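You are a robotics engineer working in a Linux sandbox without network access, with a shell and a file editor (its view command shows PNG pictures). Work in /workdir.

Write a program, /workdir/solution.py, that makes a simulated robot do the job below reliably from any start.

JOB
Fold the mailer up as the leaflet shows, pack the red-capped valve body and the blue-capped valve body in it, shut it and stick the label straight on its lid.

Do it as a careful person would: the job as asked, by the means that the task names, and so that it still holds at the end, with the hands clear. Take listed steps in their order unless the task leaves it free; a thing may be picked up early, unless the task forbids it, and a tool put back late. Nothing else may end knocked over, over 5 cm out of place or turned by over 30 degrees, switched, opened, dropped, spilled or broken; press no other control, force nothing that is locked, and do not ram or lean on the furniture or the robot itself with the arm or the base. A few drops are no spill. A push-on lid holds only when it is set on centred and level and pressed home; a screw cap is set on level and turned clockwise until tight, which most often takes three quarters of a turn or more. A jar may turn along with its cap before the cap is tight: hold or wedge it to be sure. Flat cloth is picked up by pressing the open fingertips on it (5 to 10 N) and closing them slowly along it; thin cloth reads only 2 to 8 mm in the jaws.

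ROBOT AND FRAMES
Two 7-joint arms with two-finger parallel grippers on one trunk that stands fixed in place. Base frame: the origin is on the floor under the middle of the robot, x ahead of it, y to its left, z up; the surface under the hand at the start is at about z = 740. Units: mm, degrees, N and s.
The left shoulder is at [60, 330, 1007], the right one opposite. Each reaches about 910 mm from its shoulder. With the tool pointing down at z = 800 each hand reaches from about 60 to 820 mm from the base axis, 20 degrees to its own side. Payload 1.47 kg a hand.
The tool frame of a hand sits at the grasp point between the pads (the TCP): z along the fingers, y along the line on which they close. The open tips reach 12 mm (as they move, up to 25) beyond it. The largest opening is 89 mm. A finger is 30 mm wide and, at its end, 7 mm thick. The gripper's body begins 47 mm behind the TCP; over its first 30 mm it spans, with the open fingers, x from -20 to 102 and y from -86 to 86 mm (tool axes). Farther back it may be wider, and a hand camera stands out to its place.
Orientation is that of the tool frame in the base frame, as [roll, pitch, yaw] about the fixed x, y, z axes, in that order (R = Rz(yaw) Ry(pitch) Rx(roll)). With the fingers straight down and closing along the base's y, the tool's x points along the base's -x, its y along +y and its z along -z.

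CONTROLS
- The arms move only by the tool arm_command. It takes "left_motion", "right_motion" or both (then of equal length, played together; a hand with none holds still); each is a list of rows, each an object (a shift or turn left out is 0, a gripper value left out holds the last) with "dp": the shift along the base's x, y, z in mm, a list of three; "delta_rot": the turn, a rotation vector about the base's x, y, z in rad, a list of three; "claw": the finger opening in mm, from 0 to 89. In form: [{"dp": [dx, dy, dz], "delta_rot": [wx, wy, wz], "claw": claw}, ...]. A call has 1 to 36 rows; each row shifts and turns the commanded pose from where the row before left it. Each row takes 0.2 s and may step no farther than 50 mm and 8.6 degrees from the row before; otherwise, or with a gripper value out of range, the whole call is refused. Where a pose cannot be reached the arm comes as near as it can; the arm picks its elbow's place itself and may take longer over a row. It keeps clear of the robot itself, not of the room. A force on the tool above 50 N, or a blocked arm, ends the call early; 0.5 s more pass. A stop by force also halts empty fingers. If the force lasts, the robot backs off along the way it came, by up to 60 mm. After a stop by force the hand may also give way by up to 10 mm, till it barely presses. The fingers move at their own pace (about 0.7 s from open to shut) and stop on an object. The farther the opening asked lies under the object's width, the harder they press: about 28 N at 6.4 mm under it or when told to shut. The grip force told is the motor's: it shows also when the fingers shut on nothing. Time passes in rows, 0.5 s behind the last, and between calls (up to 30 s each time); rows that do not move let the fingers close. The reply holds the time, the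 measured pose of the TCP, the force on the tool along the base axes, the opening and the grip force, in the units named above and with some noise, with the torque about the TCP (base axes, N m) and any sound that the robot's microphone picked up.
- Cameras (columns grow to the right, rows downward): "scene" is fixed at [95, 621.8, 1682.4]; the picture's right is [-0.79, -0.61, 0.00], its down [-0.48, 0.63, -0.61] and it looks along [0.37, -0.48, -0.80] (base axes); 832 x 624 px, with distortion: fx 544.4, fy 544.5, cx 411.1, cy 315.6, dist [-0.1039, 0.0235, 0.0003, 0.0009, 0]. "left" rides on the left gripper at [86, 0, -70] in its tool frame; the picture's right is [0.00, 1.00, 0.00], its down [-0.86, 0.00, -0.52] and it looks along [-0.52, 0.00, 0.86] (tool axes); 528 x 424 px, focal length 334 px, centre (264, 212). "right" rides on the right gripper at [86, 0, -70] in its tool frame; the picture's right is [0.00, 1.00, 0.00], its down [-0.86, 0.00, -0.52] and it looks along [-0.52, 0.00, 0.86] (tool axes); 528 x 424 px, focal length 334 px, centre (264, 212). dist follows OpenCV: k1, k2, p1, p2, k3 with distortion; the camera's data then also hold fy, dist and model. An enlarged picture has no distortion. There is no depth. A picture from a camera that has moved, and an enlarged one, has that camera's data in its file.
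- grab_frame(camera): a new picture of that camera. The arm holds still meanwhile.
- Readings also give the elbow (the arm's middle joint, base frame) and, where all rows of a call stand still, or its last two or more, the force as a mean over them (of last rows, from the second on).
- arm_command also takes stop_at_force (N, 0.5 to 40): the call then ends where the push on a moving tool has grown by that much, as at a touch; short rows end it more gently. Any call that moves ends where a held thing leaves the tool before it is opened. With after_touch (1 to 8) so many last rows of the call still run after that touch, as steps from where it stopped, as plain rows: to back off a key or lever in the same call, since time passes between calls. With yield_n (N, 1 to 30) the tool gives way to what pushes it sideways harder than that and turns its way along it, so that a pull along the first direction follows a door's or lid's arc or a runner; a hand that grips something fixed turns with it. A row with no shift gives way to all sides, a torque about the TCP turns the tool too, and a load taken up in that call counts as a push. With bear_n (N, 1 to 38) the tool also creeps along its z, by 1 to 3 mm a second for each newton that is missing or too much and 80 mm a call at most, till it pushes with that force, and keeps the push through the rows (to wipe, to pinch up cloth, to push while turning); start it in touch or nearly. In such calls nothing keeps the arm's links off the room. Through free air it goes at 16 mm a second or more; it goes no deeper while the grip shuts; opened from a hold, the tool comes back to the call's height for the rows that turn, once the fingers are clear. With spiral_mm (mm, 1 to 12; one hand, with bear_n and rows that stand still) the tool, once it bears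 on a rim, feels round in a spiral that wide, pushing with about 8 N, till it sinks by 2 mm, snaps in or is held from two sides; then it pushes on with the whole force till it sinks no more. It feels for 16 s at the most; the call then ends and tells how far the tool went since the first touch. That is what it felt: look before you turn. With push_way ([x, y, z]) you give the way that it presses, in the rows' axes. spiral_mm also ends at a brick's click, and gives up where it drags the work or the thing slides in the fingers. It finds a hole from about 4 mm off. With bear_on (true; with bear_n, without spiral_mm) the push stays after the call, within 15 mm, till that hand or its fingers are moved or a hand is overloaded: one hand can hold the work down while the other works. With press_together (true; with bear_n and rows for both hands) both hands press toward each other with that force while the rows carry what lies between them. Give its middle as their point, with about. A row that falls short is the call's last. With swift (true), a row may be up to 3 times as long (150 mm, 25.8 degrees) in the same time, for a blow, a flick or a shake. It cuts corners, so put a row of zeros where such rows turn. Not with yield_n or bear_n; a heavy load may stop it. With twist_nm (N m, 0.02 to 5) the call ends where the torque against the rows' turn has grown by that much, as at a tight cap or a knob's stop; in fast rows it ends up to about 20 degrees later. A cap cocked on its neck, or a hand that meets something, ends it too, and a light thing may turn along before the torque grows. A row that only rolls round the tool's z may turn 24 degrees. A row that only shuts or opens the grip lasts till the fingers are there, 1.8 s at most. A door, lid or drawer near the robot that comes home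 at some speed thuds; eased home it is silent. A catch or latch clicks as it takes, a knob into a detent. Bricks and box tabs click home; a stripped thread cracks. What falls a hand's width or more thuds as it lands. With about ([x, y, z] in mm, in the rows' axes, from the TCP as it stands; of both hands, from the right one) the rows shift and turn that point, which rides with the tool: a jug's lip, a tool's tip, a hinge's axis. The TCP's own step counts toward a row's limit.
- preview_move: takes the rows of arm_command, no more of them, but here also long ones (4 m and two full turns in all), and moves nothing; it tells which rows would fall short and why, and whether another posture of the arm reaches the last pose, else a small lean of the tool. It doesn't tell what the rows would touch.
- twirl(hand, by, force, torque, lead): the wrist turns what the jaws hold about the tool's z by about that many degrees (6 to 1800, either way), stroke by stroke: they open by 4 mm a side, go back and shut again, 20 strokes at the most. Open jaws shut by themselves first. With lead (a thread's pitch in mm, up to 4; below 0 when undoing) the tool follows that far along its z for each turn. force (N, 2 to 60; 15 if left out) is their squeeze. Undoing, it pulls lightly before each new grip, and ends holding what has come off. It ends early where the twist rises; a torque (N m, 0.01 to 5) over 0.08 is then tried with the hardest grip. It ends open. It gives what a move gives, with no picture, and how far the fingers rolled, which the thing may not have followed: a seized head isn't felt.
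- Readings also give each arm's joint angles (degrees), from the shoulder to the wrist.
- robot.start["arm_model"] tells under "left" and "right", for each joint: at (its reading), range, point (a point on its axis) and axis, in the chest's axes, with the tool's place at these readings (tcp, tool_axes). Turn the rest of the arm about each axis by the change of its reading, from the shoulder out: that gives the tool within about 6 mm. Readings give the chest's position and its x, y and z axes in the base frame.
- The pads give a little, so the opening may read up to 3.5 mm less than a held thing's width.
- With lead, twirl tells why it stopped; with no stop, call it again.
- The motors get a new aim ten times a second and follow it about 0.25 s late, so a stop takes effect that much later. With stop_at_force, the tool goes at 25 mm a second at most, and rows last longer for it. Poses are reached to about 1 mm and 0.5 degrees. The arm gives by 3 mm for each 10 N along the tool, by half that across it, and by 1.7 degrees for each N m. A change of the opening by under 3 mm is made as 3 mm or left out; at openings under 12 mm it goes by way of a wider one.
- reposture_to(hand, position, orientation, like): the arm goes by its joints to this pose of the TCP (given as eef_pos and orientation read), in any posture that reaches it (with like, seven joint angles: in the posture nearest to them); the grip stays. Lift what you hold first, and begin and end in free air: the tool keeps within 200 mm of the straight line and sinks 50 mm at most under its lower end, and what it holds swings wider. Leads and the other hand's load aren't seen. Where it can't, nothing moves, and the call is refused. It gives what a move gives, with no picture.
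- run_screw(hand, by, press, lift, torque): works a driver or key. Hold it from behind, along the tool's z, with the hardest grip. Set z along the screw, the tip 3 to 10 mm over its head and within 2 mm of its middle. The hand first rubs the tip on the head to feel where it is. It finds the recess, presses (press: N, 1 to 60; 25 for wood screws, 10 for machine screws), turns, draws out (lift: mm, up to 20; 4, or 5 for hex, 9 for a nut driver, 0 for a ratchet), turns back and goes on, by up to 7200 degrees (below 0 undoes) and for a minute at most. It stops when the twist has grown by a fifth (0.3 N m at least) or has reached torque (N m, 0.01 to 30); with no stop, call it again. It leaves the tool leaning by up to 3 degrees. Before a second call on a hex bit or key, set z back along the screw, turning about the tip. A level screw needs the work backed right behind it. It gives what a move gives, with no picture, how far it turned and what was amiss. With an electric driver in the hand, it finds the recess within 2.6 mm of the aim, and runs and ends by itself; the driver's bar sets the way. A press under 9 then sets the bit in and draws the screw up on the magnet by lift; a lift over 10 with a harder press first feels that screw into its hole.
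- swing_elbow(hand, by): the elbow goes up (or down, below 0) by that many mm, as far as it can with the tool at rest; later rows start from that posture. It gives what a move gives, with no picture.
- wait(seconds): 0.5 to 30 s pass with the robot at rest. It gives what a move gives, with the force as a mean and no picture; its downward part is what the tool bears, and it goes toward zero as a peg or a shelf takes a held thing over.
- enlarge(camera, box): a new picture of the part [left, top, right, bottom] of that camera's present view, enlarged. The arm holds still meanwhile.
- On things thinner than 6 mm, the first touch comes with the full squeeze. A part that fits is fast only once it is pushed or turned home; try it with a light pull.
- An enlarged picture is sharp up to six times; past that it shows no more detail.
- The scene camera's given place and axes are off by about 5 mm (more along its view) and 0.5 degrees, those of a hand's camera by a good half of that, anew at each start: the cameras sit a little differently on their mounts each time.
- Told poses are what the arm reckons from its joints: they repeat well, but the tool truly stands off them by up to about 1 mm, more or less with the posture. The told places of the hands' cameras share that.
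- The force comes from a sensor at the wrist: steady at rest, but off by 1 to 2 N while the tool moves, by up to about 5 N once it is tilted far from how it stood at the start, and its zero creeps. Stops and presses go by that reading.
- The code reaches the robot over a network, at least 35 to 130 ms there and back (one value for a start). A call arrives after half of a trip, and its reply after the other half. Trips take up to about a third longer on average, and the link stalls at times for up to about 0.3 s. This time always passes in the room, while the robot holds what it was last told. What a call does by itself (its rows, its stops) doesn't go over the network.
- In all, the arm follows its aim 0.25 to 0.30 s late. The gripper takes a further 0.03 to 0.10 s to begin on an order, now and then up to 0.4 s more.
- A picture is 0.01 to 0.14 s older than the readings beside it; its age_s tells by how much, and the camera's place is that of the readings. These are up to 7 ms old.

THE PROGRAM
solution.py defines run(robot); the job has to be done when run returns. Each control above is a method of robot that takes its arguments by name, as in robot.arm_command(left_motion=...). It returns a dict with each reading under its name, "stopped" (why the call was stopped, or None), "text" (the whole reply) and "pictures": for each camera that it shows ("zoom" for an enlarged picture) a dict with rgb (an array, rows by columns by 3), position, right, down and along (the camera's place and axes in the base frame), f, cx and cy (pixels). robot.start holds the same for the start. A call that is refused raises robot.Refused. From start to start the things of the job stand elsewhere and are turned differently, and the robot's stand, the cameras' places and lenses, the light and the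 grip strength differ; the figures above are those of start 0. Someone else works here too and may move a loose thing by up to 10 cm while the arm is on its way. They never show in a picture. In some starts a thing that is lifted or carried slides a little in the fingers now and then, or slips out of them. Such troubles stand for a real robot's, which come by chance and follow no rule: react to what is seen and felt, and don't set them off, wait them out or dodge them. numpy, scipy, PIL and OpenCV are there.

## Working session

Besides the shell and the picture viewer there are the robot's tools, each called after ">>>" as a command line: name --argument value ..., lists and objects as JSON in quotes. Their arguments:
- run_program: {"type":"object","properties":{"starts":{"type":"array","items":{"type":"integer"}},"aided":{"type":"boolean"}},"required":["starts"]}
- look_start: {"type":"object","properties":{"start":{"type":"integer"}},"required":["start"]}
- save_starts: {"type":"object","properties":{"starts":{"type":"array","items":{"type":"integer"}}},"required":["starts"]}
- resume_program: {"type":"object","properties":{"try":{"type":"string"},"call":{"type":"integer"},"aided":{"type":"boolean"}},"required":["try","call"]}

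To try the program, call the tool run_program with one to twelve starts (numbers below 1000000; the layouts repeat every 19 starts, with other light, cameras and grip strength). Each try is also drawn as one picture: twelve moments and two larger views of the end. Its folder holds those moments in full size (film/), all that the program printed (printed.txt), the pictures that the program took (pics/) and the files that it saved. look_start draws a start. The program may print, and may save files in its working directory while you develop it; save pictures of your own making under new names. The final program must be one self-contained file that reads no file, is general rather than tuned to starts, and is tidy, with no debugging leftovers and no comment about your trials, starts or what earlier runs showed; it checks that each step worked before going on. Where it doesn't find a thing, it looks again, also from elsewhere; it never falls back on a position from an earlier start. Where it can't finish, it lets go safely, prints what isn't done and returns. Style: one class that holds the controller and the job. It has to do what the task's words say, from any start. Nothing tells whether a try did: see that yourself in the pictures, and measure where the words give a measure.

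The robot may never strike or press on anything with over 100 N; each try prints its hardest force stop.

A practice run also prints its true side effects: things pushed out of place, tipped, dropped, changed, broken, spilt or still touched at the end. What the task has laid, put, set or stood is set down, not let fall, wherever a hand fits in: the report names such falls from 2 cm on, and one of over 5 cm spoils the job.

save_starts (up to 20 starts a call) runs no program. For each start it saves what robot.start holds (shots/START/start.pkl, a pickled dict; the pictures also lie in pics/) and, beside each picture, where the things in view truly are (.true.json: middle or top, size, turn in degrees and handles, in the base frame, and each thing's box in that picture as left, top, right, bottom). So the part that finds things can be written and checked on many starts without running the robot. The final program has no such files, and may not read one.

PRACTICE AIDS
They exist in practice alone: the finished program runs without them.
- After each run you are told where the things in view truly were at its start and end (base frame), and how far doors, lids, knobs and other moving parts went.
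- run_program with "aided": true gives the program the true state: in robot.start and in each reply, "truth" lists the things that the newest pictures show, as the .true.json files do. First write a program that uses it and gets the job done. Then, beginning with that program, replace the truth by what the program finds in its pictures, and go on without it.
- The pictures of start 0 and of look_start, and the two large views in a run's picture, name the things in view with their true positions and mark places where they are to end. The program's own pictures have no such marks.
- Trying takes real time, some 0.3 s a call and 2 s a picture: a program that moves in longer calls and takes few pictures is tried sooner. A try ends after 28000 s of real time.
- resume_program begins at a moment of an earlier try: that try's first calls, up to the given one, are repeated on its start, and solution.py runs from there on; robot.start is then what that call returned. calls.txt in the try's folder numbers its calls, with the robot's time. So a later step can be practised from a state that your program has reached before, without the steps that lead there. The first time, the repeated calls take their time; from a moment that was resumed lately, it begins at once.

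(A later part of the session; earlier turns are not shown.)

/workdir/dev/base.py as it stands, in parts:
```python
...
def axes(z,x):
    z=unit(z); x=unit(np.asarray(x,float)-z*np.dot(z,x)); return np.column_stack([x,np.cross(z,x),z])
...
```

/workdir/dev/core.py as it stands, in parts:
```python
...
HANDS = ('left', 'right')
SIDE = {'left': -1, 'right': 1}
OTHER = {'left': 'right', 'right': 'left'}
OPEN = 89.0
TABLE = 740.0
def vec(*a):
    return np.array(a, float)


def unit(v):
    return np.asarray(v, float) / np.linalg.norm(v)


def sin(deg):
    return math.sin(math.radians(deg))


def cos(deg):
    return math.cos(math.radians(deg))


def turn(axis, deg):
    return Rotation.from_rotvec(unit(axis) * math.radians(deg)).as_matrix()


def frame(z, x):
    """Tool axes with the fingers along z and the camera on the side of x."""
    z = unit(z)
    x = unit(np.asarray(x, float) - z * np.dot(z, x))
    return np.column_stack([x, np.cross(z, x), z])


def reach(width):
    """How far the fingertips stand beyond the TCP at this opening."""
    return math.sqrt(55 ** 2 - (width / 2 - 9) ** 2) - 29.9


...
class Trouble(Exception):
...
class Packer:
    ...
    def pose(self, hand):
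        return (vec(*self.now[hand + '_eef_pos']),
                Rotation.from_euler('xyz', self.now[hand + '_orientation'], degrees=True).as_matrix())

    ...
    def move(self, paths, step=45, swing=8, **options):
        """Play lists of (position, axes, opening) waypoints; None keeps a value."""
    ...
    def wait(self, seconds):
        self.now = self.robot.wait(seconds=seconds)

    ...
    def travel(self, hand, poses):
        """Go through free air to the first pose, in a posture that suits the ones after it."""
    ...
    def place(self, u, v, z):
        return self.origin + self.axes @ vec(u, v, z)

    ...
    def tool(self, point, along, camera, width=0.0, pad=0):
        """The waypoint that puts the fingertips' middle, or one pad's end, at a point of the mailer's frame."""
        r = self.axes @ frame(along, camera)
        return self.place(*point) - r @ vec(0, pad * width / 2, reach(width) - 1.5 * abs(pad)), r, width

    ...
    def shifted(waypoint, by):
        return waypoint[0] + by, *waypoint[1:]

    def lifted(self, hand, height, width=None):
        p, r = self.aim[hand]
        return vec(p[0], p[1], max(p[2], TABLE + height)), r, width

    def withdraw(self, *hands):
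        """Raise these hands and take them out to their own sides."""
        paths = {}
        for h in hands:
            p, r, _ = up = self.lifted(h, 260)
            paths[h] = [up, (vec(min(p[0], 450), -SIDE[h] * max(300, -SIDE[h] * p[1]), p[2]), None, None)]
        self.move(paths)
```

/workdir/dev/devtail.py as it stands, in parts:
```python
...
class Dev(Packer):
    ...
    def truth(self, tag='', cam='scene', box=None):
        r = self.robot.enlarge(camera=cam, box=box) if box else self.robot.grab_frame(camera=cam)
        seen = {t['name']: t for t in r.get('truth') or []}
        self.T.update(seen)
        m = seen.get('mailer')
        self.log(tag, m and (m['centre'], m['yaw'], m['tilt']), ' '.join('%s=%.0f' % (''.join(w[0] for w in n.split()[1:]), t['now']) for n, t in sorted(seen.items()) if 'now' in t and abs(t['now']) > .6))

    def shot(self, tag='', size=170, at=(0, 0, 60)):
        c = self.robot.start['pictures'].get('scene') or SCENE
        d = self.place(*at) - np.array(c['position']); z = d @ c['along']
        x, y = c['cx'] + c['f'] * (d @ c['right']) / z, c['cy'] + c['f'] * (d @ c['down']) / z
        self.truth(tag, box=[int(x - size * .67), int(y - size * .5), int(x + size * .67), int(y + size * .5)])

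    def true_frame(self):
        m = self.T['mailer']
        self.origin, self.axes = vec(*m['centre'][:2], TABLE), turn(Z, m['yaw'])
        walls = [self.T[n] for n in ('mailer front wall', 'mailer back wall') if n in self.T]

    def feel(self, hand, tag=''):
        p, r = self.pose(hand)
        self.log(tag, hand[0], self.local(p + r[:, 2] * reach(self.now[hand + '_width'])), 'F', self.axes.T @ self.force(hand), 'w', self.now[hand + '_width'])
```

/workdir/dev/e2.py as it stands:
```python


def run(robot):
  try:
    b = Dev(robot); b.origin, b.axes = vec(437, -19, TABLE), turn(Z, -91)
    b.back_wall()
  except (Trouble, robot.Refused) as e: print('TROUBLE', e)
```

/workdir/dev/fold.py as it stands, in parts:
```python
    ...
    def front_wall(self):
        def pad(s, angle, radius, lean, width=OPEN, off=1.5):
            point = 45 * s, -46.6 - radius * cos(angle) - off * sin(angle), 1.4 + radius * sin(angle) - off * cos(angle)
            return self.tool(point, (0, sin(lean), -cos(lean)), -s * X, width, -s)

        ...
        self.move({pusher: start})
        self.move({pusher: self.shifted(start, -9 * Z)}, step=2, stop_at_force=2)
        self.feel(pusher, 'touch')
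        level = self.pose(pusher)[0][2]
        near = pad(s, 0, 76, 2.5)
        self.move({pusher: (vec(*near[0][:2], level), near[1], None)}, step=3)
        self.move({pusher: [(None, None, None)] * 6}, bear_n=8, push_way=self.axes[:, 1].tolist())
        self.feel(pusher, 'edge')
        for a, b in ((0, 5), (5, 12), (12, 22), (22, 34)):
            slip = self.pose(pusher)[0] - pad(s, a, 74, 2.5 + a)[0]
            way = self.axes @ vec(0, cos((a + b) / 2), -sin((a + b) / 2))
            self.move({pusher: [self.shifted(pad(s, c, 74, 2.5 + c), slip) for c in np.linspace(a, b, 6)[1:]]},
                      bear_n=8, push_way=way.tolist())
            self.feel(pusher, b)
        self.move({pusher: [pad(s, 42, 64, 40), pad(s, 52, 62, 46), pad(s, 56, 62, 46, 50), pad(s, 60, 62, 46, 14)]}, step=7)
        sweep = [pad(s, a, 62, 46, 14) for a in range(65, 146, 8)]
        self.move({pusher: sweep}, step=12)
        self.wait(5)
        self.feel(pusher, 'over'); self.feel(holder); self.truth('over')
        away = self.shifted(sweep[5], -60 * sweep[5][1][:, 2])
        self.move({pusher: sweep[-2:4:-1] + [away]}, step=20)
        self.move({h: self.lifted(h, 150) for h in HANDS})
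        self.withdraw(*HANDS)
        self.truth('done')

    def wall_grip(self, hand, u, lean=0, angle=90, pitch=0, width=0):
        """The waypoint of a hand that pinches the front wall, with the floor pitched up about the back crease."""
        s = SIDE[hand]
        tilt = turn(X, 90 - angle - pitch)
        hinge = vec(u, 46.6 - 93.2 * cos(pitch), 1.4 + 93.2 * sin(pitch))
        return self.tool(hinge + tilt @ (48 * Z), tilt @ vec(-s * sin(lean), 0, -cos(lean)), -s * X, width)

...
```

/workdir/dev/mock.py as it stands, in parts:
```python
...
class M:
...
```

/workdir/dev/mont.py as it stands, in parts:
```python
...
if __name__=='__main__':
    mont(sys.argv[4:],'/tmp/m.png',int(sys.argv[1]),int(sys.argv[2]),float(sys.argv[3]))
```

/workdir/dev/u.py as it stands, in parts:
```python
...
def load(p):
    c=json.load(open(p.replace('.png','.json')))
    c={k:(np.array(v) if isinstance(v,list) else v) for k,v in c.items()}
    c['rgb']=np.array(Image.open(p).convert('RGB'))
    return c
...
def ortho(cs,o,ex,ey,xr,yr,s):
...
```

```bash
cd /workdir && cat > /tmp/h.py <<'E'
import sys,pickle; sys.path.insert(0,'dev')
from u import *
out=pickle.load(open('runs/033_start0/hand.pkl','rb')); ims=[]
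for k,(p,r,pic) in enumerate(out):
    c={a:(np.array(v) if isinstance(v,list) else v) for a,v in pic.items()}
    ax=r[:,0] if k==0 else r[:,1]; S=2.2
    xr=(-90,115) if k==0 else (-90,90)
    im=ortho([c],p,ax,r[:,2],xr,(-290,40),S)
    im=(255*(im/255)**.6).astype('u1').copy()
    for a in range(-80,115,20):
        X=int((a-xr[0])*S); cv2.line(im,(X,0),(X,999),(255,0,0) if a==0 else (0,160,255),1); cv2.putText(im,str(a),(X,12),0,.38,(255,255,0),1)
    for a in range(-280,41,20):
        Y=int((a+290)*S); cv2.line(im,(0,Y),(999,Y),(255,0,0) if a==0 else (0,160,255),1); cv2.putText(im,str(a),(0,Y),0,.38,(255,255,0),1)
    ims.append(im)
Image.fromarray(np.hstack(ims)).save('/tmp/m.png')
E
python3 /tmp/h.py
```

```text
(no output)
```

View /tmp/m.png

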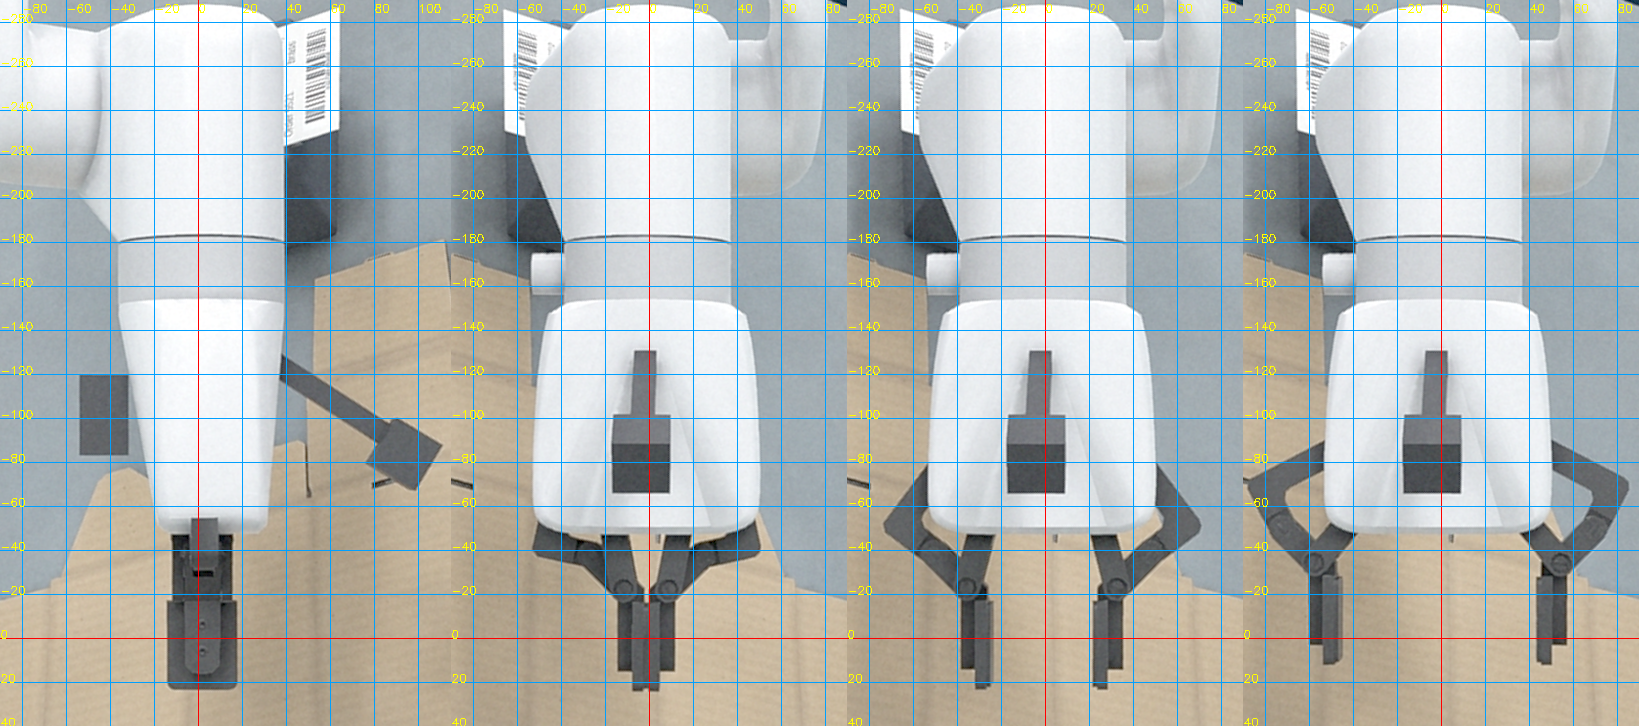

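```bash
cd /workdir && cat > dev/geo.py <<'E'
"""offline clearance check: hand points against the blank's panels (mailer frame)"""
import sys; sys.path.insert(0,'/workdir/dev')
from core import *
np.set_printoptions(precision=0,suppress=True,linewidth=170)
def hexa(c,step=4):
    c=np.array(c,float).reshape(2,2,2,3)
    n=[max(2,int(np.linalg.norm(np.diff(c,axis=a),axis=-1).max()/step)+1) for a in range(3)]
    g=np.stack(np.meshgrid(*[np.linspace(0,1,k) for k in n],indexing='ij'),-1).reshape(-1,3)
    g=g[((g==0)|(g==1)).any(1)]
    return sum(c[i,j,k]*((g[:,0] if i else 1-g[:,0])*(g[:,1] if j else 1-g[:,1])*(g[:,2] if k else 1-g[:,2]))[:,None] for i in(0,1) for j in(0,1) for k in(0,1))
def box(x,y,z): return hexa([[a,b,c] for a in x for b in y for c in z])
def bar(x,p,q,t):
    p,q=np.array(p,float),np.array(q,float); d=unit(q-p); n=np.array([-d[1],d[0]])*t
    return hexa([[a,*(e+s*n)] for a in x for e in(p,q) for s in(-1,1)])
def hand(w):
    h=w/2; t=reach(w); P={}
    ky,kz=np.interp(w,(0,45,89),(50,71,85)),np.interp(w,(0,45,89),(-39,-52,-68))
    for s,n in((1,'+'),(-1,'-')):
        m=vec(1,s,1)
        P['pad'+n]=box((-15,15),(h,h+6.5),(t-40,t))*m
        P['fing'+n]=np.vstack([box((-8,8),(h+6,h+12.5),(t-44,t-9)),box((-14,14),(h+5,h+17),(t-53,t-41))])*m
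        P['knuck'+n]=np.vstack([bar((-7,7),(h+17,t-54),(ky-3,kz-4),5),bar((-7,7),(ky-4,kz-2),(40,-85),4),bar((-14,14),(h+11,t-47),(20,-72),6)])*m
    P['body']=hexa([[x,y,z] for z,xs in((-48,(-20,30)),(-153,(-37,37))) for x in xs for y in(-51,51)])
    P['blk']=box((-55,-33),(-22,22),(-120,-83))
    P['cam']=np.vstack([hexa([[x,y,z] for y in(-13,13) for x,z in((76,-81),(98,-68),(89,-100),(110,-88))]),hexa([[x,y,z] for y in(-5,5) for x,z in((37,-129),(37,-120),(86,-97),(82,-90))])])
    a=np.radians(np.arange(0,360,8)); P['wrist']=np.array([[38*np.cos(k),38*np.sin(k),z] for k in a for z in range(-290,-150,5)])
    return P
def panels(A):
    """A: dict of angles; returns name -> (R,t,polygon in flat coordinates)"""
    out={}
    def add(n,par,poly,pt,ax):
        R,t=out[par][:2]; r=turn(ax,A.get(n,A.get(n[1:],0) if n[0] in 'LR' else 0)); pt=vec(*pt,1.4)
        out[n]=(R@r,t+R@(pt-r@pt),np.array(poly,float))
    rect=lambda a,b,c,d:[(a,c),(b,c),(b,d),(a,d)]
    r=turn(X,-A.get('pitch',0))@turn(Y,-A.get('roll',0)); pt=vec(*A.get('pivot',(0,46.6)),1.4)
    out['floor']=(r,pt-r@pt,np.array(rect(-108,108,-46.6,46.6)))
    add('fw','floor',rect(-104.7,104.7,-120.7,-46.6),(0,-46.6),-X); add('bw','floor',rect(-104.7,104.7,46.6,121.4),(0,46.6),X)
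    add('lid','bw',rect(-96.5,96.5,121.4,209.5),(0,121.4),X)
    add('tuck','lid',[(-91.5,209.5),(91.5,209.5),(91.5,254),(85,270),(68,277),(-68,277),(-85,270),(-91.5,254)],(0,209.5),X)
    for s,n in((1,'R'),(-1,'L')):
        f=lambda p,k=1:[(s*a,k*b) for a,b in p]
        ear=[(104.7,49.7),(146.2,49.7),(146.2,103.7),(121,118.7),(104.7,118.7)]
        add(n+'fe','fw',f(ear,-1),(s*104.7,0),-s*Y); add(n+'be','bw',f(ear),(s*104.7,0),-s*Y)
        add(n+'wing','lid',f([(96.5,122.7),(162,160),(162,175),(145,190),(122,199),(96.5,201.7)]),(s*96.5,0),-s*Y)
        add(n+'ow','floor',f(rect(108.2,183.5,-47.5,47.5)),(s*108.2,0),-s*Y); add(n+'top',n+'ow',f(rect(183.5,190,-45,45)),(s*183.5,0),-s*Y)
        add(n+'iw',n+'top',f([(190,-43.5),(262,-40.5),(265,-10),(265,10),(262,40.5),(190,43.5)]),(s*190,0),-s*Y)
    return out
def dist(P,panel):
    R,t,poly=panel; q=(P-t)@R; e=np.roll(poly,-1,0)-poly; n=np.c_[e[:,1],-e[:,0]]/np.linalg.norm(e,axis=1)[:,None]
    if ((poly.mean(0)-poly[0])@n[0])>0: n=-n
    d=((q[:,None,:2]-poly)*n).sum(-1).max(1)
    return np.hypot(np.maximum(d,0),np.maximum(abs(q[:,2]-1.4)-1.4,0))
class G(Packer):
    def __init__(s): s.origin,s.axes=vec(0,0,0),np.eye(3)
g=G()
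def pts(w): return {k:v@w[1].T+w[0] for k,v in hand(w[2] or 0).items()}
def clear(w,A,tag='',lim=7,other=None):
    H=pts(w); o=[]
    for n,p in panels(A).items():
        ds={k:dist(v,p).min() for k,v in H.items()}
        b=[f'{k}:{d:.0f}' for k,d in sorted(ds.items(),key=lambda x:x[1]) if d<lim]
        if b: o.append(n+'('+' '.join(b[:3])+')')
    z={k:v[:,2].min() for k,v in H.items()}; k=min(z,key=z.get)
    if z[k]<lim: o.append(f'table({k}:{z[k]:.0f})')
    if other is not None:
        from scipy.spatial import cKDTree
        T=cKDTree(np.vstack(list(pts(other).values()))); d={k:T.query(v[::3])[0].min() for k,v in H.items()}; k=min(d,key=d.get)
        o.append(f'hands({k}:{d[k]:.0f})')
    print(tag,' '.join(o))
E
cat > /tmp/t.py <<'E'
from geo import *
def grip(angle,pitch=0,u=-85,lean=52,r=50):
    tilt=turn(X,90-angle-pitch); hinge=vec(u,46.6-93.2*cos(pitch),1.4+93.2*sin(pitch))
    return g.tool(hinge+tilt@(r*Z),tilt@vec(sin(lean),0,-cos(lean)),X,3)
pin=g.tool((70,175,9),(-cos(55)*cos(30),-cos(55)*sin(30),-sin(55)),(-.5,.87,0))
for f,p in((90,0),(75,35),(40,85),(5,128)):
    A=dict(fw=f,pitch=p,bw=p); clear(grip(f,p),A,f'L {f} {p}'); clear(pin,A,'   R',other=grip(f,p))
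for bw in (65,55,45): clear(grip(142),dict(fw=142,bw=bw),f'front over bw={bw}')
back=vec(cos(38)*cos(42),cos(38)*sin(42),sin(38)); camera=vec(-.6,.8,-.25)
def finger(angle,u=0,radius=68):
    inward=vec(0,-sin(angle),cos(angle)); d=frame(-back,camera).T@inward
    return g.tool(vec(u,46.6+radius*cos(angle),1.4+radius*sin(angle))-(1.4+15*abs(d[0])+6.5*abs(d[1]))*inward,-back,camera)
for p in((170,150,50),(100,150,45),(50,150,45),(0,150,45),(0,130,45),(0,110,50)): clear(g.tool(p,-back,camera),dict(fw=100,bw=60),f'entry {p}',lim=15)
for a in range(60,150,14):
    f=np.interp(a,(85,125),(103,80)); A=dict(fw=f,bw=a); clear(finger(a),A,f'sweep {a}',other=grip(f)); clear(grip(f),A,'    L')
E
cd dev && python3 /tmp/t.py 2>&1 || PYTHONPATH=. python3 /tmp/t.py
```

```text
Traceback (most recent call last):
  File "/tmp/t.py", line 1, in <module>
    from geo import *
ModuleNotFoundError: No module named 'geo'Traceback (most recent call last):
  File "/tmp/t.py", line 1, in <module>
    from geo import *
  File "/workdir/dev/geo.py", line 3, in <module>
    from core import *
  File "/workdir/dev/core.py", line 3, in <module>
    import cv2
ModuleNotFoundError: No module named 'cv2'
```

```bash
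cd /workdir; echo $PYTHONPATH; cat > dev/g <<'E'
#!/bin/bash
PYTHONPATH=/workdir/dev:$PYTHONPATH python3 "$@"
E
chmod +x dev/g; dev/g /tmp/t.py
```

```text
L 90 0 fw(pad+:0 pad-:0 fing+:6) Lfe(pad+:0 pad-:0 fing+:5)
   R lid(pad+:2 pad-:6 fing+:6) table(pad+:5) hands(pad-:253)
L 75 35 fw(pad+:0 pad-:0 fing+:6) Lfe(pad+:0 pad-:0 fing+:5)
   R lid(pad+:2 pad-:6 fing+:6) table(pad+:5) hands(body:223)
L 40 85 fw(pad-:0 pad+:0 fing-:6) Lfe(pad-:0 pad+:0 fing-:5)
   R lid(pad+:2 pad-:6 fing+:6) table(pad+:5) hands(knuck-:177)
L 5 128 fw(pad+:0 pad-:0 fing+:6) Lfe(pad+:0 pad-:0 fing+:5)
   R lid(pad+:2 pad-:6 fing+:6) Rfe(blk:5) table(pad+:5) hands(body:140)
front over bw=65 fw(pad+:0 pad-:0 fing+:6) lid(cam:1) Lfe(pad+:0 pad-:0 fing+:5) Lbe(knuck-:0 body:0) Lwing(cam:0)
front over bw=55 fw(pad+:0 pad-:0 fing+:6) Lfe(pad+:0 pad-:0 fing+:5) Lbe(knuck-:0 body:0) Lwing(cam:2)
front over bw=45 fw(pad+:0 pad-:0 fing+:6) Lfe(pad+:0 pad-:0 fing+:5) Lbe(body:0 knuck-:2)
entry (170, 150, 50) 
entry (100, 150, 45) 
entry (50, 150, 45) 
entry (0, 150, 45) 
entry (0, 130, 45) lid(blk:8 body:15) tuck(blk:8 body:15)
entry (0, 110, 50) bw(pad-:13) lid(body:0 blk:0 knuck-:5) tuck(body:0 blk:0 knuck-:8) Rwing(blk:1)
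sweep 60 bw(pad-:0 pad+:4 fing-:6) lid(knuck-:0 body:0 blk:0) tuck(knuck-:0 body:0 blk:0) Rwing(blk:0) hands(pad-:133)
    L fw(pad+:0 pad-:0 fing-:6) Lfe(pad+:0 pad-:0 fing-:5)
sweep 74 bw(pad-:0 pad+:3) lid(blk:0 pad-:1 body:2) tuck(blk:0 body:4) Rwing(blk:6) hands(pad-:123)
    L fw(pad+:0 pad-:0 fing-:6) Lfe(pad+:0 pad-:0 fing-:5)
sweep 88 bw(pad-:1 pad+:2) lid(pad-:0 pad+:4) hands(pad-:112)
    L fw(pad-:0 pad+:0 fing-:6) Lfe(pad-:0 pad+:0 fing-:5)
sweep 102 bw(pad+:0 pad-:0) lid(pad-:0 pad+:1) hands(pad-:105)
    L fw(pad+:0 pad-:0 fing+:6) Lfe(pad+:0 pad-:0 fing+:5) Lwing(body:4)
sweep 116 bw(pad+:0 pad-:2) lid(pad+:1 pad-:1) hands(pad-:99)
    L fw(pad-:0 pad+:0 fing+:6) Lfe(pad-:0 pad+:0 fing+:5) Lwing(knuck-:0 body:0)
sweep 130 bw(pad+:0 pad-:4) lid(pad+:1 pad-:2) hands(pad-:93)
    L fw(pad+:0 pad-:0 fing+:6) Lfe(pad+:0 pad-:0 fing+:5) Lwing(knuck-:0 body:0)
sweep 144 bw(pad+:1 pad-:5 fing+:7) lid(pad+:0 pad-:3) hands(pad-:85)
    L fw(pad+:0 pad-:0 fing+:6) lid(pad-:0 fing-:0 pad+:1) Lfe(pad+:0 pad-:0 fing+:5) Lwing(pad+:0 fing+:0 knuck+:0)
```

```bash
cd /workdir && python3 - <<'E'
s=open('dev/fold.py').read()
a=s.index("    def wall_grip(self")
s=s[:a]+'''    def drag(self, hand, x, y, yaw):
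        hold = self.tool((0, 20, 12), -Z, Y, OPEN)
        self.travel(hand, [self.shifted(hold, 100 * Z), hold])
        self.move({hand: hold})
        self.move({hand: [(None, None, None)] * 5}, bear_n=12)
        height = self.aim[hand][0][2]
        self.origin, self.axes = vec(x, y, TABLE), turn(Z, yaw)
        p, r, _ = self.tool((0, 20, 12), -Z, Y, OPEN)
        self.move({hand: (vec(*p[:2], height), r, None)}, step=12, swing=4, bear_n=12)
        self.move({hand: self.lifted(hand, 120)})
        self.withdraw(hand)

    def wall_grip(self, hand, u, lean=0, angle=90, pitch=0, width=0, height=50):
        """The waypoint of a hand that pinches the front wall, with the floor pitched up about the back crease."""
        s = SIDE[hand]
        tilt = turn(X, 90 - angle - pitch)
        hinge = vec(u, 46.6 - 93.2 * cos(pitch), 1.4 + 93.2 * sin(pitch))
        return self.tool(hinge + tilt @ (height * Z), tilt @ vec(-s * sin(lean), 0, -cos(lean)), -s * X, width)

    def pinch(self, hand, grip, angle, later=()):
        over = grip(angle, width=56)
        away = self.shifted(over, -80 * over[1][:, 2] + 30 * Z)
        self.travel(hand, [away, over, *later])
        self.move({hand: [over, grip(angle, width=25), grip(angle)]}, step=25)
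        self.move({hand: [(None, None, 0), grip(90)]})
        self.feel(hand, 'pinch')

    def back_wall(self):
        back = vec(cos(38) * cos(42), cos(38) * sin(42), sin(38))
        camera = vec(-.6, .8, -.25)

        def finger(angle, u=-5):
            inward = vec(0, -sin(angle), cos(angle))
            d = frame(-back, camera).T @ inward
            off = 1.4 + 15 * abs(d[0]) + 6.5 * abs(d[1])
            return self.tool(vec(u, 46.6 + 68 * cos(angle), 1.4 + 68 * sin(angle)) - off * inward, -back, camera)

        def grip(angle, pitch=0, width=0):
            return self.wall_grip('left', -88, 47, angle, pitch, width, 55)

        arc = [grip(np.interp(p, (0, 36, 126), (90, 76, 6)), p) for p in range(0, 127, 9)]
        self.pinch('left', grip, 68, [arc[7], arc[-1], grip(142)])
        pin = self.tool((55, 180, 18), (-cos(58) * cos(20), -cos(58) * sin(20), -sin(58)), (-.34, .94, 0))
        angles = range(66, 147, 10)
        sweep = [finger(a) for a in angles]
        entry = [self.tool(p, -back, camera) for p in ((170, 150, 60), (-5, 145, 50))]
        aside = self.shifted(pin, self.axes @ vec(130, 0, 70))
        self.travel('right', [aside, pin, *entry, sweep[-1]])
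        self.move({'right': pin})
        self.move({'right': [(None, None, None)] * 7}, bear_n=25, push_way=unit(pin[1][:, 2] - Z).tolist(), bear_on=True)
        self.feel('right', 'pin')
        for k in (1, 4, 7, 11):
            if not self.move({'left': arc[k:{1: 4, 4: 7, 7: 11, 11: 15}[k]]}, step=16): raise Trouble('lost')
            self.feel('left'); self.truth()
        self.feel('right')
        self.wait(4)
        self.shot('pitched')
        self.move({'left': arc[-2:7:-1]}, step=22)
        self.move({'right': [self.shifted(self.aim['right'] + (None,), self.axes @ vec(20, 0, 25)), aside]}, step=25)
        self.move({'left': arc[7::-1]}, step=22)
        self.shot('down')
        self.move({'left': [grip(a) for a in range(98, 143, 11)]}, step=22)
        self.wait(4)
        self.feel('left'); self.shot('front')
        self.move({'left': [grip(a) for a in (120, 103)]}, step=22)
        self.truth('back')
        self.move({'right': entry + sweep[:1]}, step=25)
        self.feel('right'); self.shot('under')
        for a, w in zip(angles[1:], sweep[1:]):
            self.move({'right': w, 'left': grip(np.interp(a, (100, 135), (103, 78)))}, step=8)
            self.feel('right'); self.truth(a)
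        self.wait(5)
        self.feel('left'); self.shot('over')
        self.move({'right': sweep[-2::-1] + entry[::-1]}, step=20)
        self.move({'left': grip(90)})
        self.withdraw('right')
        self.shot('done'); self.truth('', 'left')
'''
s=s.replace("range(65, 146, 8)]\n        self.move({pusher: sweep}, step=12)\n        self.wait(5)","range(65, 138, 8)]\n        self.move({pusher: sweep}, step=12)")
s=s.replace("""        away = self.shifted(sweep[5], -60 * sweep[5][1][:, 2])
        self.move({pusher: sweep[-2:4:-1] + [away]}, step=20)
        self.move({h: self.lifted(h, 150) for h in HANDS})""","""        away = self.shifted(sweep[4], -60 * sweep[4][1][:, 2])
        self.move({pusher: sweep[-2:3:-1] + [away]}, step=20)
        self.move({h: self.lifted(h, 150) for h in HANDS})""")
open('dev/fold.py','w').write(s)
open('dev/e2.py','w').write('''

def run(robot):
  try:
    b = Dev(robot); b.withdraw('left','right'); b.truth(); b.true_frame()
    b.drag('right', 410, -10, -90); b.truth('dragged'); b.true_frame()
    b.front_wall(); b.true_frame()
    b.back_wall()
  except (Trouble, robot.Refused) as e: print('TROUBLE', e)
''')
s=open('dev/devtail.py').read()
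open('dev/devtail.py','w').write(s)
E
dev/mk core.py fold.py devtail.py const.py e2.py; python3 dev/mock.py 0 | grep -E 'ease|travel|Err|Trace'
```

```text
2 travel right 22 [ 41.   13.2  -2.8 118.4   0.8  48.4  38.8]
12 ease 23 25 159
12 ease 22 23 156
12 travel left 23 [ 29.8 -25.2   1.8 150.   -0.6  53.1 -59.2]
15 travel right 25 [ 20.   16.    8.4 107.8   6.3  71.4  26.7]
44 travel left -61 [  61.2  -44.8  -46.9  174.3   50.7   12.4 -133.1]
51 travel right 14 [ -0.1  33.3   0.5  93.4  32.4  68.2 -34.8]
```

>>> run_program --starts '[0]' --aided true

```text
start 0: the program ran to its end; ended at 120 s after 81 calls; force stops 0; side effects: none; picture: runs/034_start0/film.png
truly, at the start (base frame, mm): mailer middle [433.0, -18.0, 741.0], turned -91.0 degrees; red-capped valve body middle [501.0, 235.0, 767.0], turned 120.0 degrees; mailer inside top [437.0, -18.0, 743.0], turned -91.0 degrees; blue-capped valve body middle [385.0, 436.0, 767.0], turned 178.0 degrees; label middle [450.0, -371.0, 815.0], turned -93.0 degrees; mailer left inner wall middle [438.0, 209.0, 741.0], turned to -0.0 degrees (shut 90.0, open 0.0); mailer left wall top middle [437.0, 169.0, 741.0], turned to -0.0 degrees (shut 90.0, open 0.0); mailer right outer wall middle [429.0, -164.0, 741.0], turned to -0.0 degrees (shut 90.0, open 0.0); mailer left outer wall middle [436.0, 128.0, 741.0], turned to -0.0 degrees (shut 90.0, open 0.0); mailer right back ear middle [512.0, -145.0, 741.0], turned to 0.0 degrees (shut 90.0, open 0.0); mailer right wall top middle [428.0, -204.0, 741.0], turned to 0.0 degrees (shut 90.0, open 0.0); mailer left front ear middle [353.0, 110.0, 741.0], turned to -0.0 degrees (shut 90.0, open 0.0); mailer right front ear middle [347.0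, -141.0, 741.0], turned to -0.0 degrees (shut 90.0, open 0.0); mailer right inner wall middle [427.0, -244.0, 741.0], turned to 0.0 degrees (shut 90.0, open 0.0); mailer left back ear middle [518.0, 106.0, 741.0], turned to 0.0 degrees (shut 90.0, open 0.0); mailer back wall middle [517.0, -20.0, 741.0], turned to -0.0 degrees (shut 90.0, open 0.0)
truly, at the end (base frame, mm): mailer middle [420.0, -14.0, 742.0], turned -93.0 degrees; red-capped valve body middle [504.0, 236.0, 767.0], turned 118.0 degrees; mailer inside top [424.0, -14.0, 743.0], turned -93.0 degrees; label middle [450.0, -371.0, 815.0], turned -93.0 degrees; mailer left front ear middle [348.0, 116.0, 758.0], turned to 0.0 degrees (shut 90.0, open 0.0); mailer left outer wall middle [428.0, 132.0, 742.0], turned to 0.1 degrees (shut 90.0, open 0.0); mailer front wall middle [340.0, -9.0, 758.0], turned to 26.7 degrees (shut 90.0, open 0.0); mailer left back ear middle [509.0, 107.0, 742.0], turned to 0.1 degrees (shut 90.0, open 0.0); mailer back wall middle [504.0, -19.0, 742.0], turned to -0.0 degrees (shut 90.0, open 0.0); mailer left lid wing middle [591.0, 101.0, 742.0], turned to 0.0 degrees (shut 90.0, open 0.0); mailer right front ear middle [334.0, -134.0, 758.0], turned to 0.0 degrees (shut 90.0, open 0.0); label feeder middle [498.0, -374.0, 777.0], turned -93.0 degrees; mailer lid middle [586.0, -23.0, 741.0], turned to 0.0 degrees (shut 90.0, open 0.0); mailer right outer wall middle [411.0, -159.0, 742.0], turned to 0.0 degrees (shut 90.0, open 0.0); mailer right inner wall middle [406.0, -240.0, 742.0], turned to -0.0 degrees (shut 90.0, open 0.0); mailer right back ear middle [494.0, -144.0, 742.0], turned to 0.2 degrees (shut 90.0, open 0.0)
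truly, parts that move: mailer left inner wall turns from 90 (shut) to 0 (open) degrees: -0 at the start, -0.2 to -0 on the way, -0.1 at the end; mailer left wall top turns from 90 (shut) to 0 (open) degrees: -0 at the start, -0.4 to -0 on the way, -0.1 at the end; mailer right outer wall turns from 90 (shut) to 0 (open) degrees: -0 at the start, -0 to 0.8 on the way, 0 at the end; mailer left outer wall turns from 90 (shut) to 0 (open) degrees: -0 at the start, -0 to 0.3 on the way, 0.1 at the end; mailer right back ear turns from 90 (shut) to 0 (open) degrees: 0 at the start, 0 to 0.2 on the way, 0.2 at the end; mailer right wall top turns from 90 (shut) to 0 (open) degrees: 0 at the start, 0 to 0 on the way, -0 at the end; mailer left front ear turns from 90 (shut) to 0 (open) degrees: -0 at the start, -0 to -0 on the way, 0 at the end; mailer right front ear turns from 90 (shut) to 0 (open) degrees: -0 at the start, -0 to -0 on the way, 0 at the end
5 22 l [-47.1 -72.4  41.8] F [ -3.  -12.5  -1.7] w 89.1
36 34 l [-47.  -69.   64.1] F [ -3.9 -11.5  -0.4] w 89.1
39 SHORT left [ 3.7 -1.4  3.4] [53.9, 0.1, 7.1, 152.8, -92.3, 38.7, 51.6]
42 over l [-45.5   3.7  48.2] F [-1.3 -1.  -2.7] w 13.6
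42  r [ 4.1 30.2  5.4] F [ 5.   1.5 33. ] w 90.0
42 over ([424.0, -12.0, 741.0], -93.0, 0) fw=27
46 SHORT right [ -5.   -2.6 -10. ] [31.0, 19.6, 4.3, 105.1, 9.1, 69.4, 32.9]
49 done ([419.0, -13.0, 742.0], -93.0, 0) 
49 travel left -66 [  60.2  -53.1  -61.5  178.    10.5   12.8 -109.2]
58 pinch l [-87.5 -47.1  56.5] F [-0.4 -0.9  0. ] w 0.0
58 travel right 22 [  0.2  28.8   0.1 100.6  33.9  65.1 -35.1]
64 pin r [ 48.8 180.9   2.8] F [ 7.4 -7.5 23.8] w 0.0
67  l [-87.8 -21.1  95.5] F [-0.4 -1.1  0. ] w 0.0
67  ([422.0, -11.0, 742.0], -93.0, 0) fw=27
69  l [-88.5  16.4 126.9] F [ 0.2 -1.   0.7] w 0.0
69  ([422.0, -11.0, 742.0], -93.0, 0) 
71  l [-88.   76.8 140.5] F [ 0.4 -1.   1.2] w 0.0
71  ([422.0, -11.0, 742.0], -93.0, 0) 
74  l [-88.8 138.2 117.4] F [ 0.  -0.5  1.7] w 0.0
74  ([422.0, -11.0, 742.0], -93.0, 0) 
74  r [ 48.5 181.2   2.8] F [ 7.3 -7.3 25.4] w 0.0
78 pitched ([422.0, -11.0, 742.0], -93.0, 0) 
82 SHORT right [-4.2 -1.4 -7.5] [-0.3, 29.1, 0.8, 101.2, 33.4, 64.7, -35.1]
84 down ([420.0, -14.0, 742.0], -93.0, 0) fw=27
92  l [-87.8  -3.4  35.7] F [ 0.6 -0.5  2. ] w 0.0
92 front ([420.0, -14.0, 742.0], -93.0, 0) fw=27
94 back ([420.0, -14.0, 742.0], -93.0, 0) fw=27
98  r [-5.5 89.8 56.1] F [ 0.5 -0.6  0.5] w 0.0
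98 under ([420.0, -14.0, 742.0], -93.0, 0) fw=27
99  r [-5.9 79.2 63.4] F [ 0.2 -0.9  0.6] w 0.0
99 76 ([420.0, -14.0, 742.0], -93.0, 0) fw=27
100  r [-5.4 67.2 68.1] F [ 0.3 -1.1  0.9] w 0.0
100 86 ([420.0, -14.0, 742.0], -93.0, 0) fw=27
101  r [-5.9 53.7 69.7] F [ 0.1 -1.   1.1] w 0.0
101 96 ([420.0, -14.0, 742.0], -93.0, 0) fw=27
102  r [-6.2 39.5 70.2] F [ 0.3 -0.9  1. ] w 0.0
102 106 ([420.0, -14.0, 742.0], -93.0, 0) fw=27
103  r [-5.3 27.4 67.1] F [ 0.3 -1.1  1. ] w 0.0
103 116 ([420.0, -14.0, 742.0], -93.0, 0) fw=27
104  r [-6.2 16.  63.2] F [ 0.  -0.9  1. ] w 0.0
104 126 ([420.0, -14.0, 742.0], -93.0, 0) fw=27
105  r [-5.7  4.6 55.6] F [ 0.4 -1.2  1.2] w 0.0
105 136 ([420.0, -14.0, 742.0], -93.0, 0) fw=27
106  r [-6.  -5.4 46.3] F [-0.  -1.1  1.2] w 0.0
106 146 ([420.0, -14.0, 742.0], -93.0, 0) fw=27
112  l [-87.6 -58.1  56.2] F [-0.2 -1.4 -1. ] w 0.0
112 over ([420.0, -14.0, 742.0], -93.0, 0) fw=27
120 done ([420.0, -14.0, 742.0], -93.0, 0) fw=27
120  ([420.0, -14.0, 742.0], -93.0, 0) fw=27
```

```bash
cd /workdir; cat > dev/p <<'E'
#!/bin/bash
# head of the newest printed.txt (the part that the reply cuts off)
f=$(ls -d /workdir/runs/* | tail -1)/printed.txt; head -c -1900 $f | cut -c1-${1:-130}
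E
chmod +x dev/p; dev/p
```

```text
2  ([433.0, -18.0, 741.0], -91.0, 0) 
2 travel right 22 [ 41.   13.2  -2.8 118.4   0.8  48.4  38.8]
12 SHORT right [-5.6 -1.2 -3.5] [42.7, 11.6, -2.1, 122.0, 0.8, 46.6, 40.4]
14 dragged ([418.0, -13.0, 742.0], -92.0, 0) 
14 ease 23 24 159
14 ease 22 24 156
14 travel left 23 [ 29.3 -28.7   2.7 152.6   0.   54.  -60.4]
18 travel right 24 [ 27.7  13.8   1.3 110.7   8.9  70.5  26.9]
24  r [ 5.  23.9  5.3] F [ 8.7 -8.1 36.1] w 89.5
27 touch l [-45.2 -87.1   2.1] F [ 0.2 -0.3  1.1] w 88.9
30 edge l [-44.8 -76.1   1.6] F [-0.2 -7.9  2.9] w 88.9
32 5 l [-45.6 -74.7  10.3] F [-1.4 -7.1 -1.8] w 89.1
33 12 l [-46.1 -74.   23.7] F [-1.7 -9.7 -1.9] w 89.1
35 22 l [-47.1 -72.4  41.8] F [ -3.  -12.5  -1.7] w 89.1
36 34 l [-47.  -69.   64.1] F [ -3.9 -11.5  -0.4] w 89.1
39 SHORT left [ 3.7 -1.4  3.4] [53.9, 0.1, 7.1, 152.8, -92.3, 38.7, 51.6]
42 over l [-45.5   3.7  48.2] F [-1.3 -1.  -2.7] w 13.6
42  r [ 4.1 30.2  5.4] F [ 5.   1.5 33. ] w 90.0
42 over ([424.0, -12.0, 741.0], -93.0, 0) fw=27
46 SHORT right [ -5.   -2.6 -10. ] [31.0, 19.6, 4.3, 105.1, 9.1, 69.4, 32.9]
49 done ([419.0, -13.0, 742.0], -93.0, 0) 
49 travel left -66 [  60.2  -53.1  -61.5  178.    10.5   12.8 -109.2]
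58 pinch l [-87.5 -47.1  56.5] F [-0.4 -0.9  0. ] w 0.0
58 travel righ
```

```bash
cd /workdir && python3 - <<'E'
s=open('dev/fold.py').read()
a=s.index("        for a, b in ((0, 5)"); b=s.index("        sweep = [pad(s, a, 62")
s=s[:a]+'''        for a, b in ((0, 5), (5, 14), (14, 26), (26, 40)):
            slip = self.pose(pusher)[0] - pad(s, a, 74, 2.5 + a / 4)[0]
            way = self.axes @ vec(0, cos((a + b) / 2), -sin((a + b) / 2))
            self.move({pusher: [self.shifted(pad(s, c, 74, 2.5 + c / 4), slip) for c in np.linspace(a, b, 6)[1:]]},
                      bear_n=8, push_way=way.tolist())
            self.feel(pusher, b)
        self.move({pusher: [pad(s, 38, 88, 14), pad(s, 20, 92, 30)]}, step=15)
        self.truth('sprung')
        floor = (level - start[0][2] + 5) * Z
        self.move({pusher: [self.shifted(pad(s, 0, r, 46, off=-5.5), floor) for r in (92, 62)]}, step=12)
        self.feel(pusher, 'scoop')
        self.move({pusher: [pad(s, a, 62, 46) for a in (16, 28, 40, 50)] + [pad(s, 54, 62, 46, 50), pad(s, 58, 62, 46, 14)]}, step=14)
'''+s[b:]
s+='''
    def hold_front(self, hand):
        def grip(angle, width=0):
            return self.wall_grip(hand, 20 * SIDE[hand], 42, angle, 0, width)
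        self.pinch(hand, grip, 85, [self.rolled(grip(90), -SIDE[hand], 17)])
        return grip

    def rolled(self, waypoint, s, angle):
        """The waypoint carried along when the side s of the tray is raised by an angle."""
        pivot, r = self.place(-109 * s, 0, 0), turn(self.axes[:, 1], -s * angle)
        return pivot + r @ (waypoint[0] - pivot), r @ waypoint[1], waypoint[2]

    def sloped(self, s, u, v, z, width=0):
        return self.tool((u * s, v, z), (-s, 0, -1), Z, width)

    def ears(self, hand):
        s = SIDE[hand]

        def at(u, v, width, z=22):
            return self.sloped(s, u, v, z, width)

        front = [at(175, -40, 32, 75), at(165, -40, 32, 30), at(132, -40, 32), at(130, -4, 32), at(165, -4, 32, 30)]
        back = [at(170, 44, 32, 30), at(132, 44, 32), at(130, 4, 32), at(168, 4, 32, 30)]
        both = [at(168, 2, 84, 30), at(133, 2, 84), at(130, 2, 46), at(105, 2, 44), at(80, 1, 36)]
        self.travel(hand, [self.shifted(front[0], 90 * Z), front[2], back[1], both[-1]])
        for part in front[:4], front[4:] + back[:3], back[3:] + both[:3], both[3:4], both[4:]:
            self.move({hand: part}, step=14)
            self.feel(hand); self.shot('ears')
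        self.wait(4)
        self.move({hand: [at(84, 1, 20), at(150, 1, 20, 40), at(190, 1, 20, 130)]}, step=25)
        self.shot('ears done')

    def side(self, hand, grip):
        s, holder = SIDE[hand], OTHER[hand]

        def curl(angle, radius):
            return self.sloped(s, 108.2 + radius * cos(angle), -20, 1.4 + radius * sin(angle))

        def straddle(u, z, width):
            return self.tool((u * s, -2, z), (-s * sin(8), 0, -cos(8)), -Y, width)

        under = [self.sloped(s, 290, -20, 130), self.sloped(s, 280, -20, 62), self.sloped(s, 243, -20, 62)]
        roll = [curl(*c) for c in ((36, 145), (50, 134), (65, 127), (80, 123), (95, 118), (108, 112), (118, 105), (124, 94))]
        self.travel(hand, [self.shifted(under[0], 70 * Z), under[2], roll[3], roll[-1]])
        self.move({holder: self.rolled(grip(90), s, 17), hand: under[0]}, step=20, swing=4)
        self.move({hand: under[1:]}, step=25)
        self.feel(hand); self.shot('under')
        self.move({hand: curl(33, 150), holder: self.rolled(grip(90), s, 12)}, step=10)
        self.move({hand: roll[0], holder: grip(90)}, step=10, swing=3)
        for part in roll[1:3], roll[3:5], roll[5:]:
            self.move({hand: part}, step=16)
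            self.feel(hand); self.shot('curl')
        self.wait(2)
        self.move({hand: roll[-2:3:-1] + [self.sloped(s, 190, -20, 150), self.sloped(s, 200, -20, 200)]}, step=25)
        self.shot('sprung')
        over = [straddle(*p, 50) for p in ((215, 170), (205, 112), (150, 108), (110, 100), (92, 88))]
        down = [straddle(92, 60, 50), straddle(94, 30, 50)]
        self.travel(hand, [over[0], over[-1], down[-1]])
        for part in over[1:], down:
            self.move({hand: part}, step=16)
            self.feel(hand); self.shot('over')
        for u, width in (98, 36), (101, 24), (103, 15), (104, 7):
            self.move({hand: [straddle(u, 26, width)] * 3})
            self.feel(hand); self.truth('squeeze', hand)
        self.move({hand: [straddle(104, 26, 32)] * 2 + [straddle(112, 130, 32)]}, step=25)
        self.shot('rolled')

    def let_go(self, hand):
        p, r = self.aim[hand]
        self.move({hand: [(None, None, 40), (None, None, 40), (p - 70 * r[:, 2] + 30 * Z, None, None)]}, step=30)
'''
s=s.replace("self.pinch('left', grip, 68,","self.pinch('left', grip, 78,").replace("over = grip(angle, width=56)","over = grip(angle, width=64)")
open('dev/fold.py','w').write(s)
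open('dev/e2.py','w').write('''

def run(robot):
  try:
    b = Dev(robot); b.withdraw('left','right'); b.truth(); b.true_frame()
    b.drag('right', *AT); b.truth('dragged'); b.true_frame()
    b.front_wall(); b.true_frame()
    b.back_wall()
    b.let_go('left'); b.truth('free'); b.true_frame()
    b.hold_front('left'); b.ears('right'); b.let_go('left'); b.withdraw('left')
    grip = b.hold_front('right'); b.ears('left'); b.side('left', grip); b.withdraw('left'); b.let_go('right'); b.withdraw('right')
    grip = b.hold_front('left'); b.side('right', grip); b.withdraw('right'); b.let_go('left'); b.withdraw('left')
  except (Trouble, robot.Refused) as e: print('TROUBLE', e)
AT = 435, -40, -90
''')
E
dev/mk core.py fold.py devtail.py const.py e2.py
cat > dev/scan.py <<'E'
"""posture scores of every travel() for a list of working places"""
import sys,runpy,io,contextlib,re; sys.path.insert(0,'/workdir/dev')
import mock
g=runpy.run_path('/workdir/solution.py'); G=g['run'].__globals__
for a in sys.argv[1:]:
    x,y,yaw=map(float,a.split(',')); m=mock.M(0); m.T['mailer'].update(centre=[x,y,741],yaw=yaw); G['AT']=x,y,yaw
    o=io.StringIO()
    with contextlib.redirect_stdout(o): g['run'](m)
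    print(a.ljust(14),' '.join(h[0]+s.ljust(4) for h,s in re.findall(r'travel (\w+) (-?\d+)',o.getvalue())), re.findall(r'ease.* (\d+)',o.getvalue()))
E
dev/g dev/scan.py 410,0,-90 435,0,-90 435,-50,-90 435,50,-90 460,0,-90 460,-50,-90 460,50,-90 485,0,-90
```

```text
410,0,-90      r22   l23   r25   l10   r20   l22   r23   r22   l24   l25   l10   l21   r24   r10   ['160', '158']
435,0,-90      r22   l23   r25   l11   r9    l24   r24   r24   l24   l25   l7    l23   r24   r7    ['159', '155']
435,-50,-90    r22   r19   l22   l11   r14   l25   r23   r23   l25   l25   l11   l24   r24   r2    ['153', '162']
435,50,-90     r22   l19   r25   l11   r1    l23   r24   r25   l25   l25   l2    l22   r24   r11   ['164', '149']
460,0,-90      r22   l23   r25   l12   r-8   l25   r23   r25   l25   l25   l3    l24   r24   r3    ['155', '153']
460,-50,-90    r22   r22   l22   l11   r1    l25   r23   r24   l25   l25   l9    l24   r24   r-14  ['149', '159']
460,50,-90     r22   l23   r25   l12   r-36  l25   r23   r25   l25   l25   l-14  l24   r24   r9    ['162', '146']
485,0,-90      r22   l23   r25   l3    r-84  l25   r23   r25   l25   l25   l1    l24   r24   r1    ['152', '150']
```

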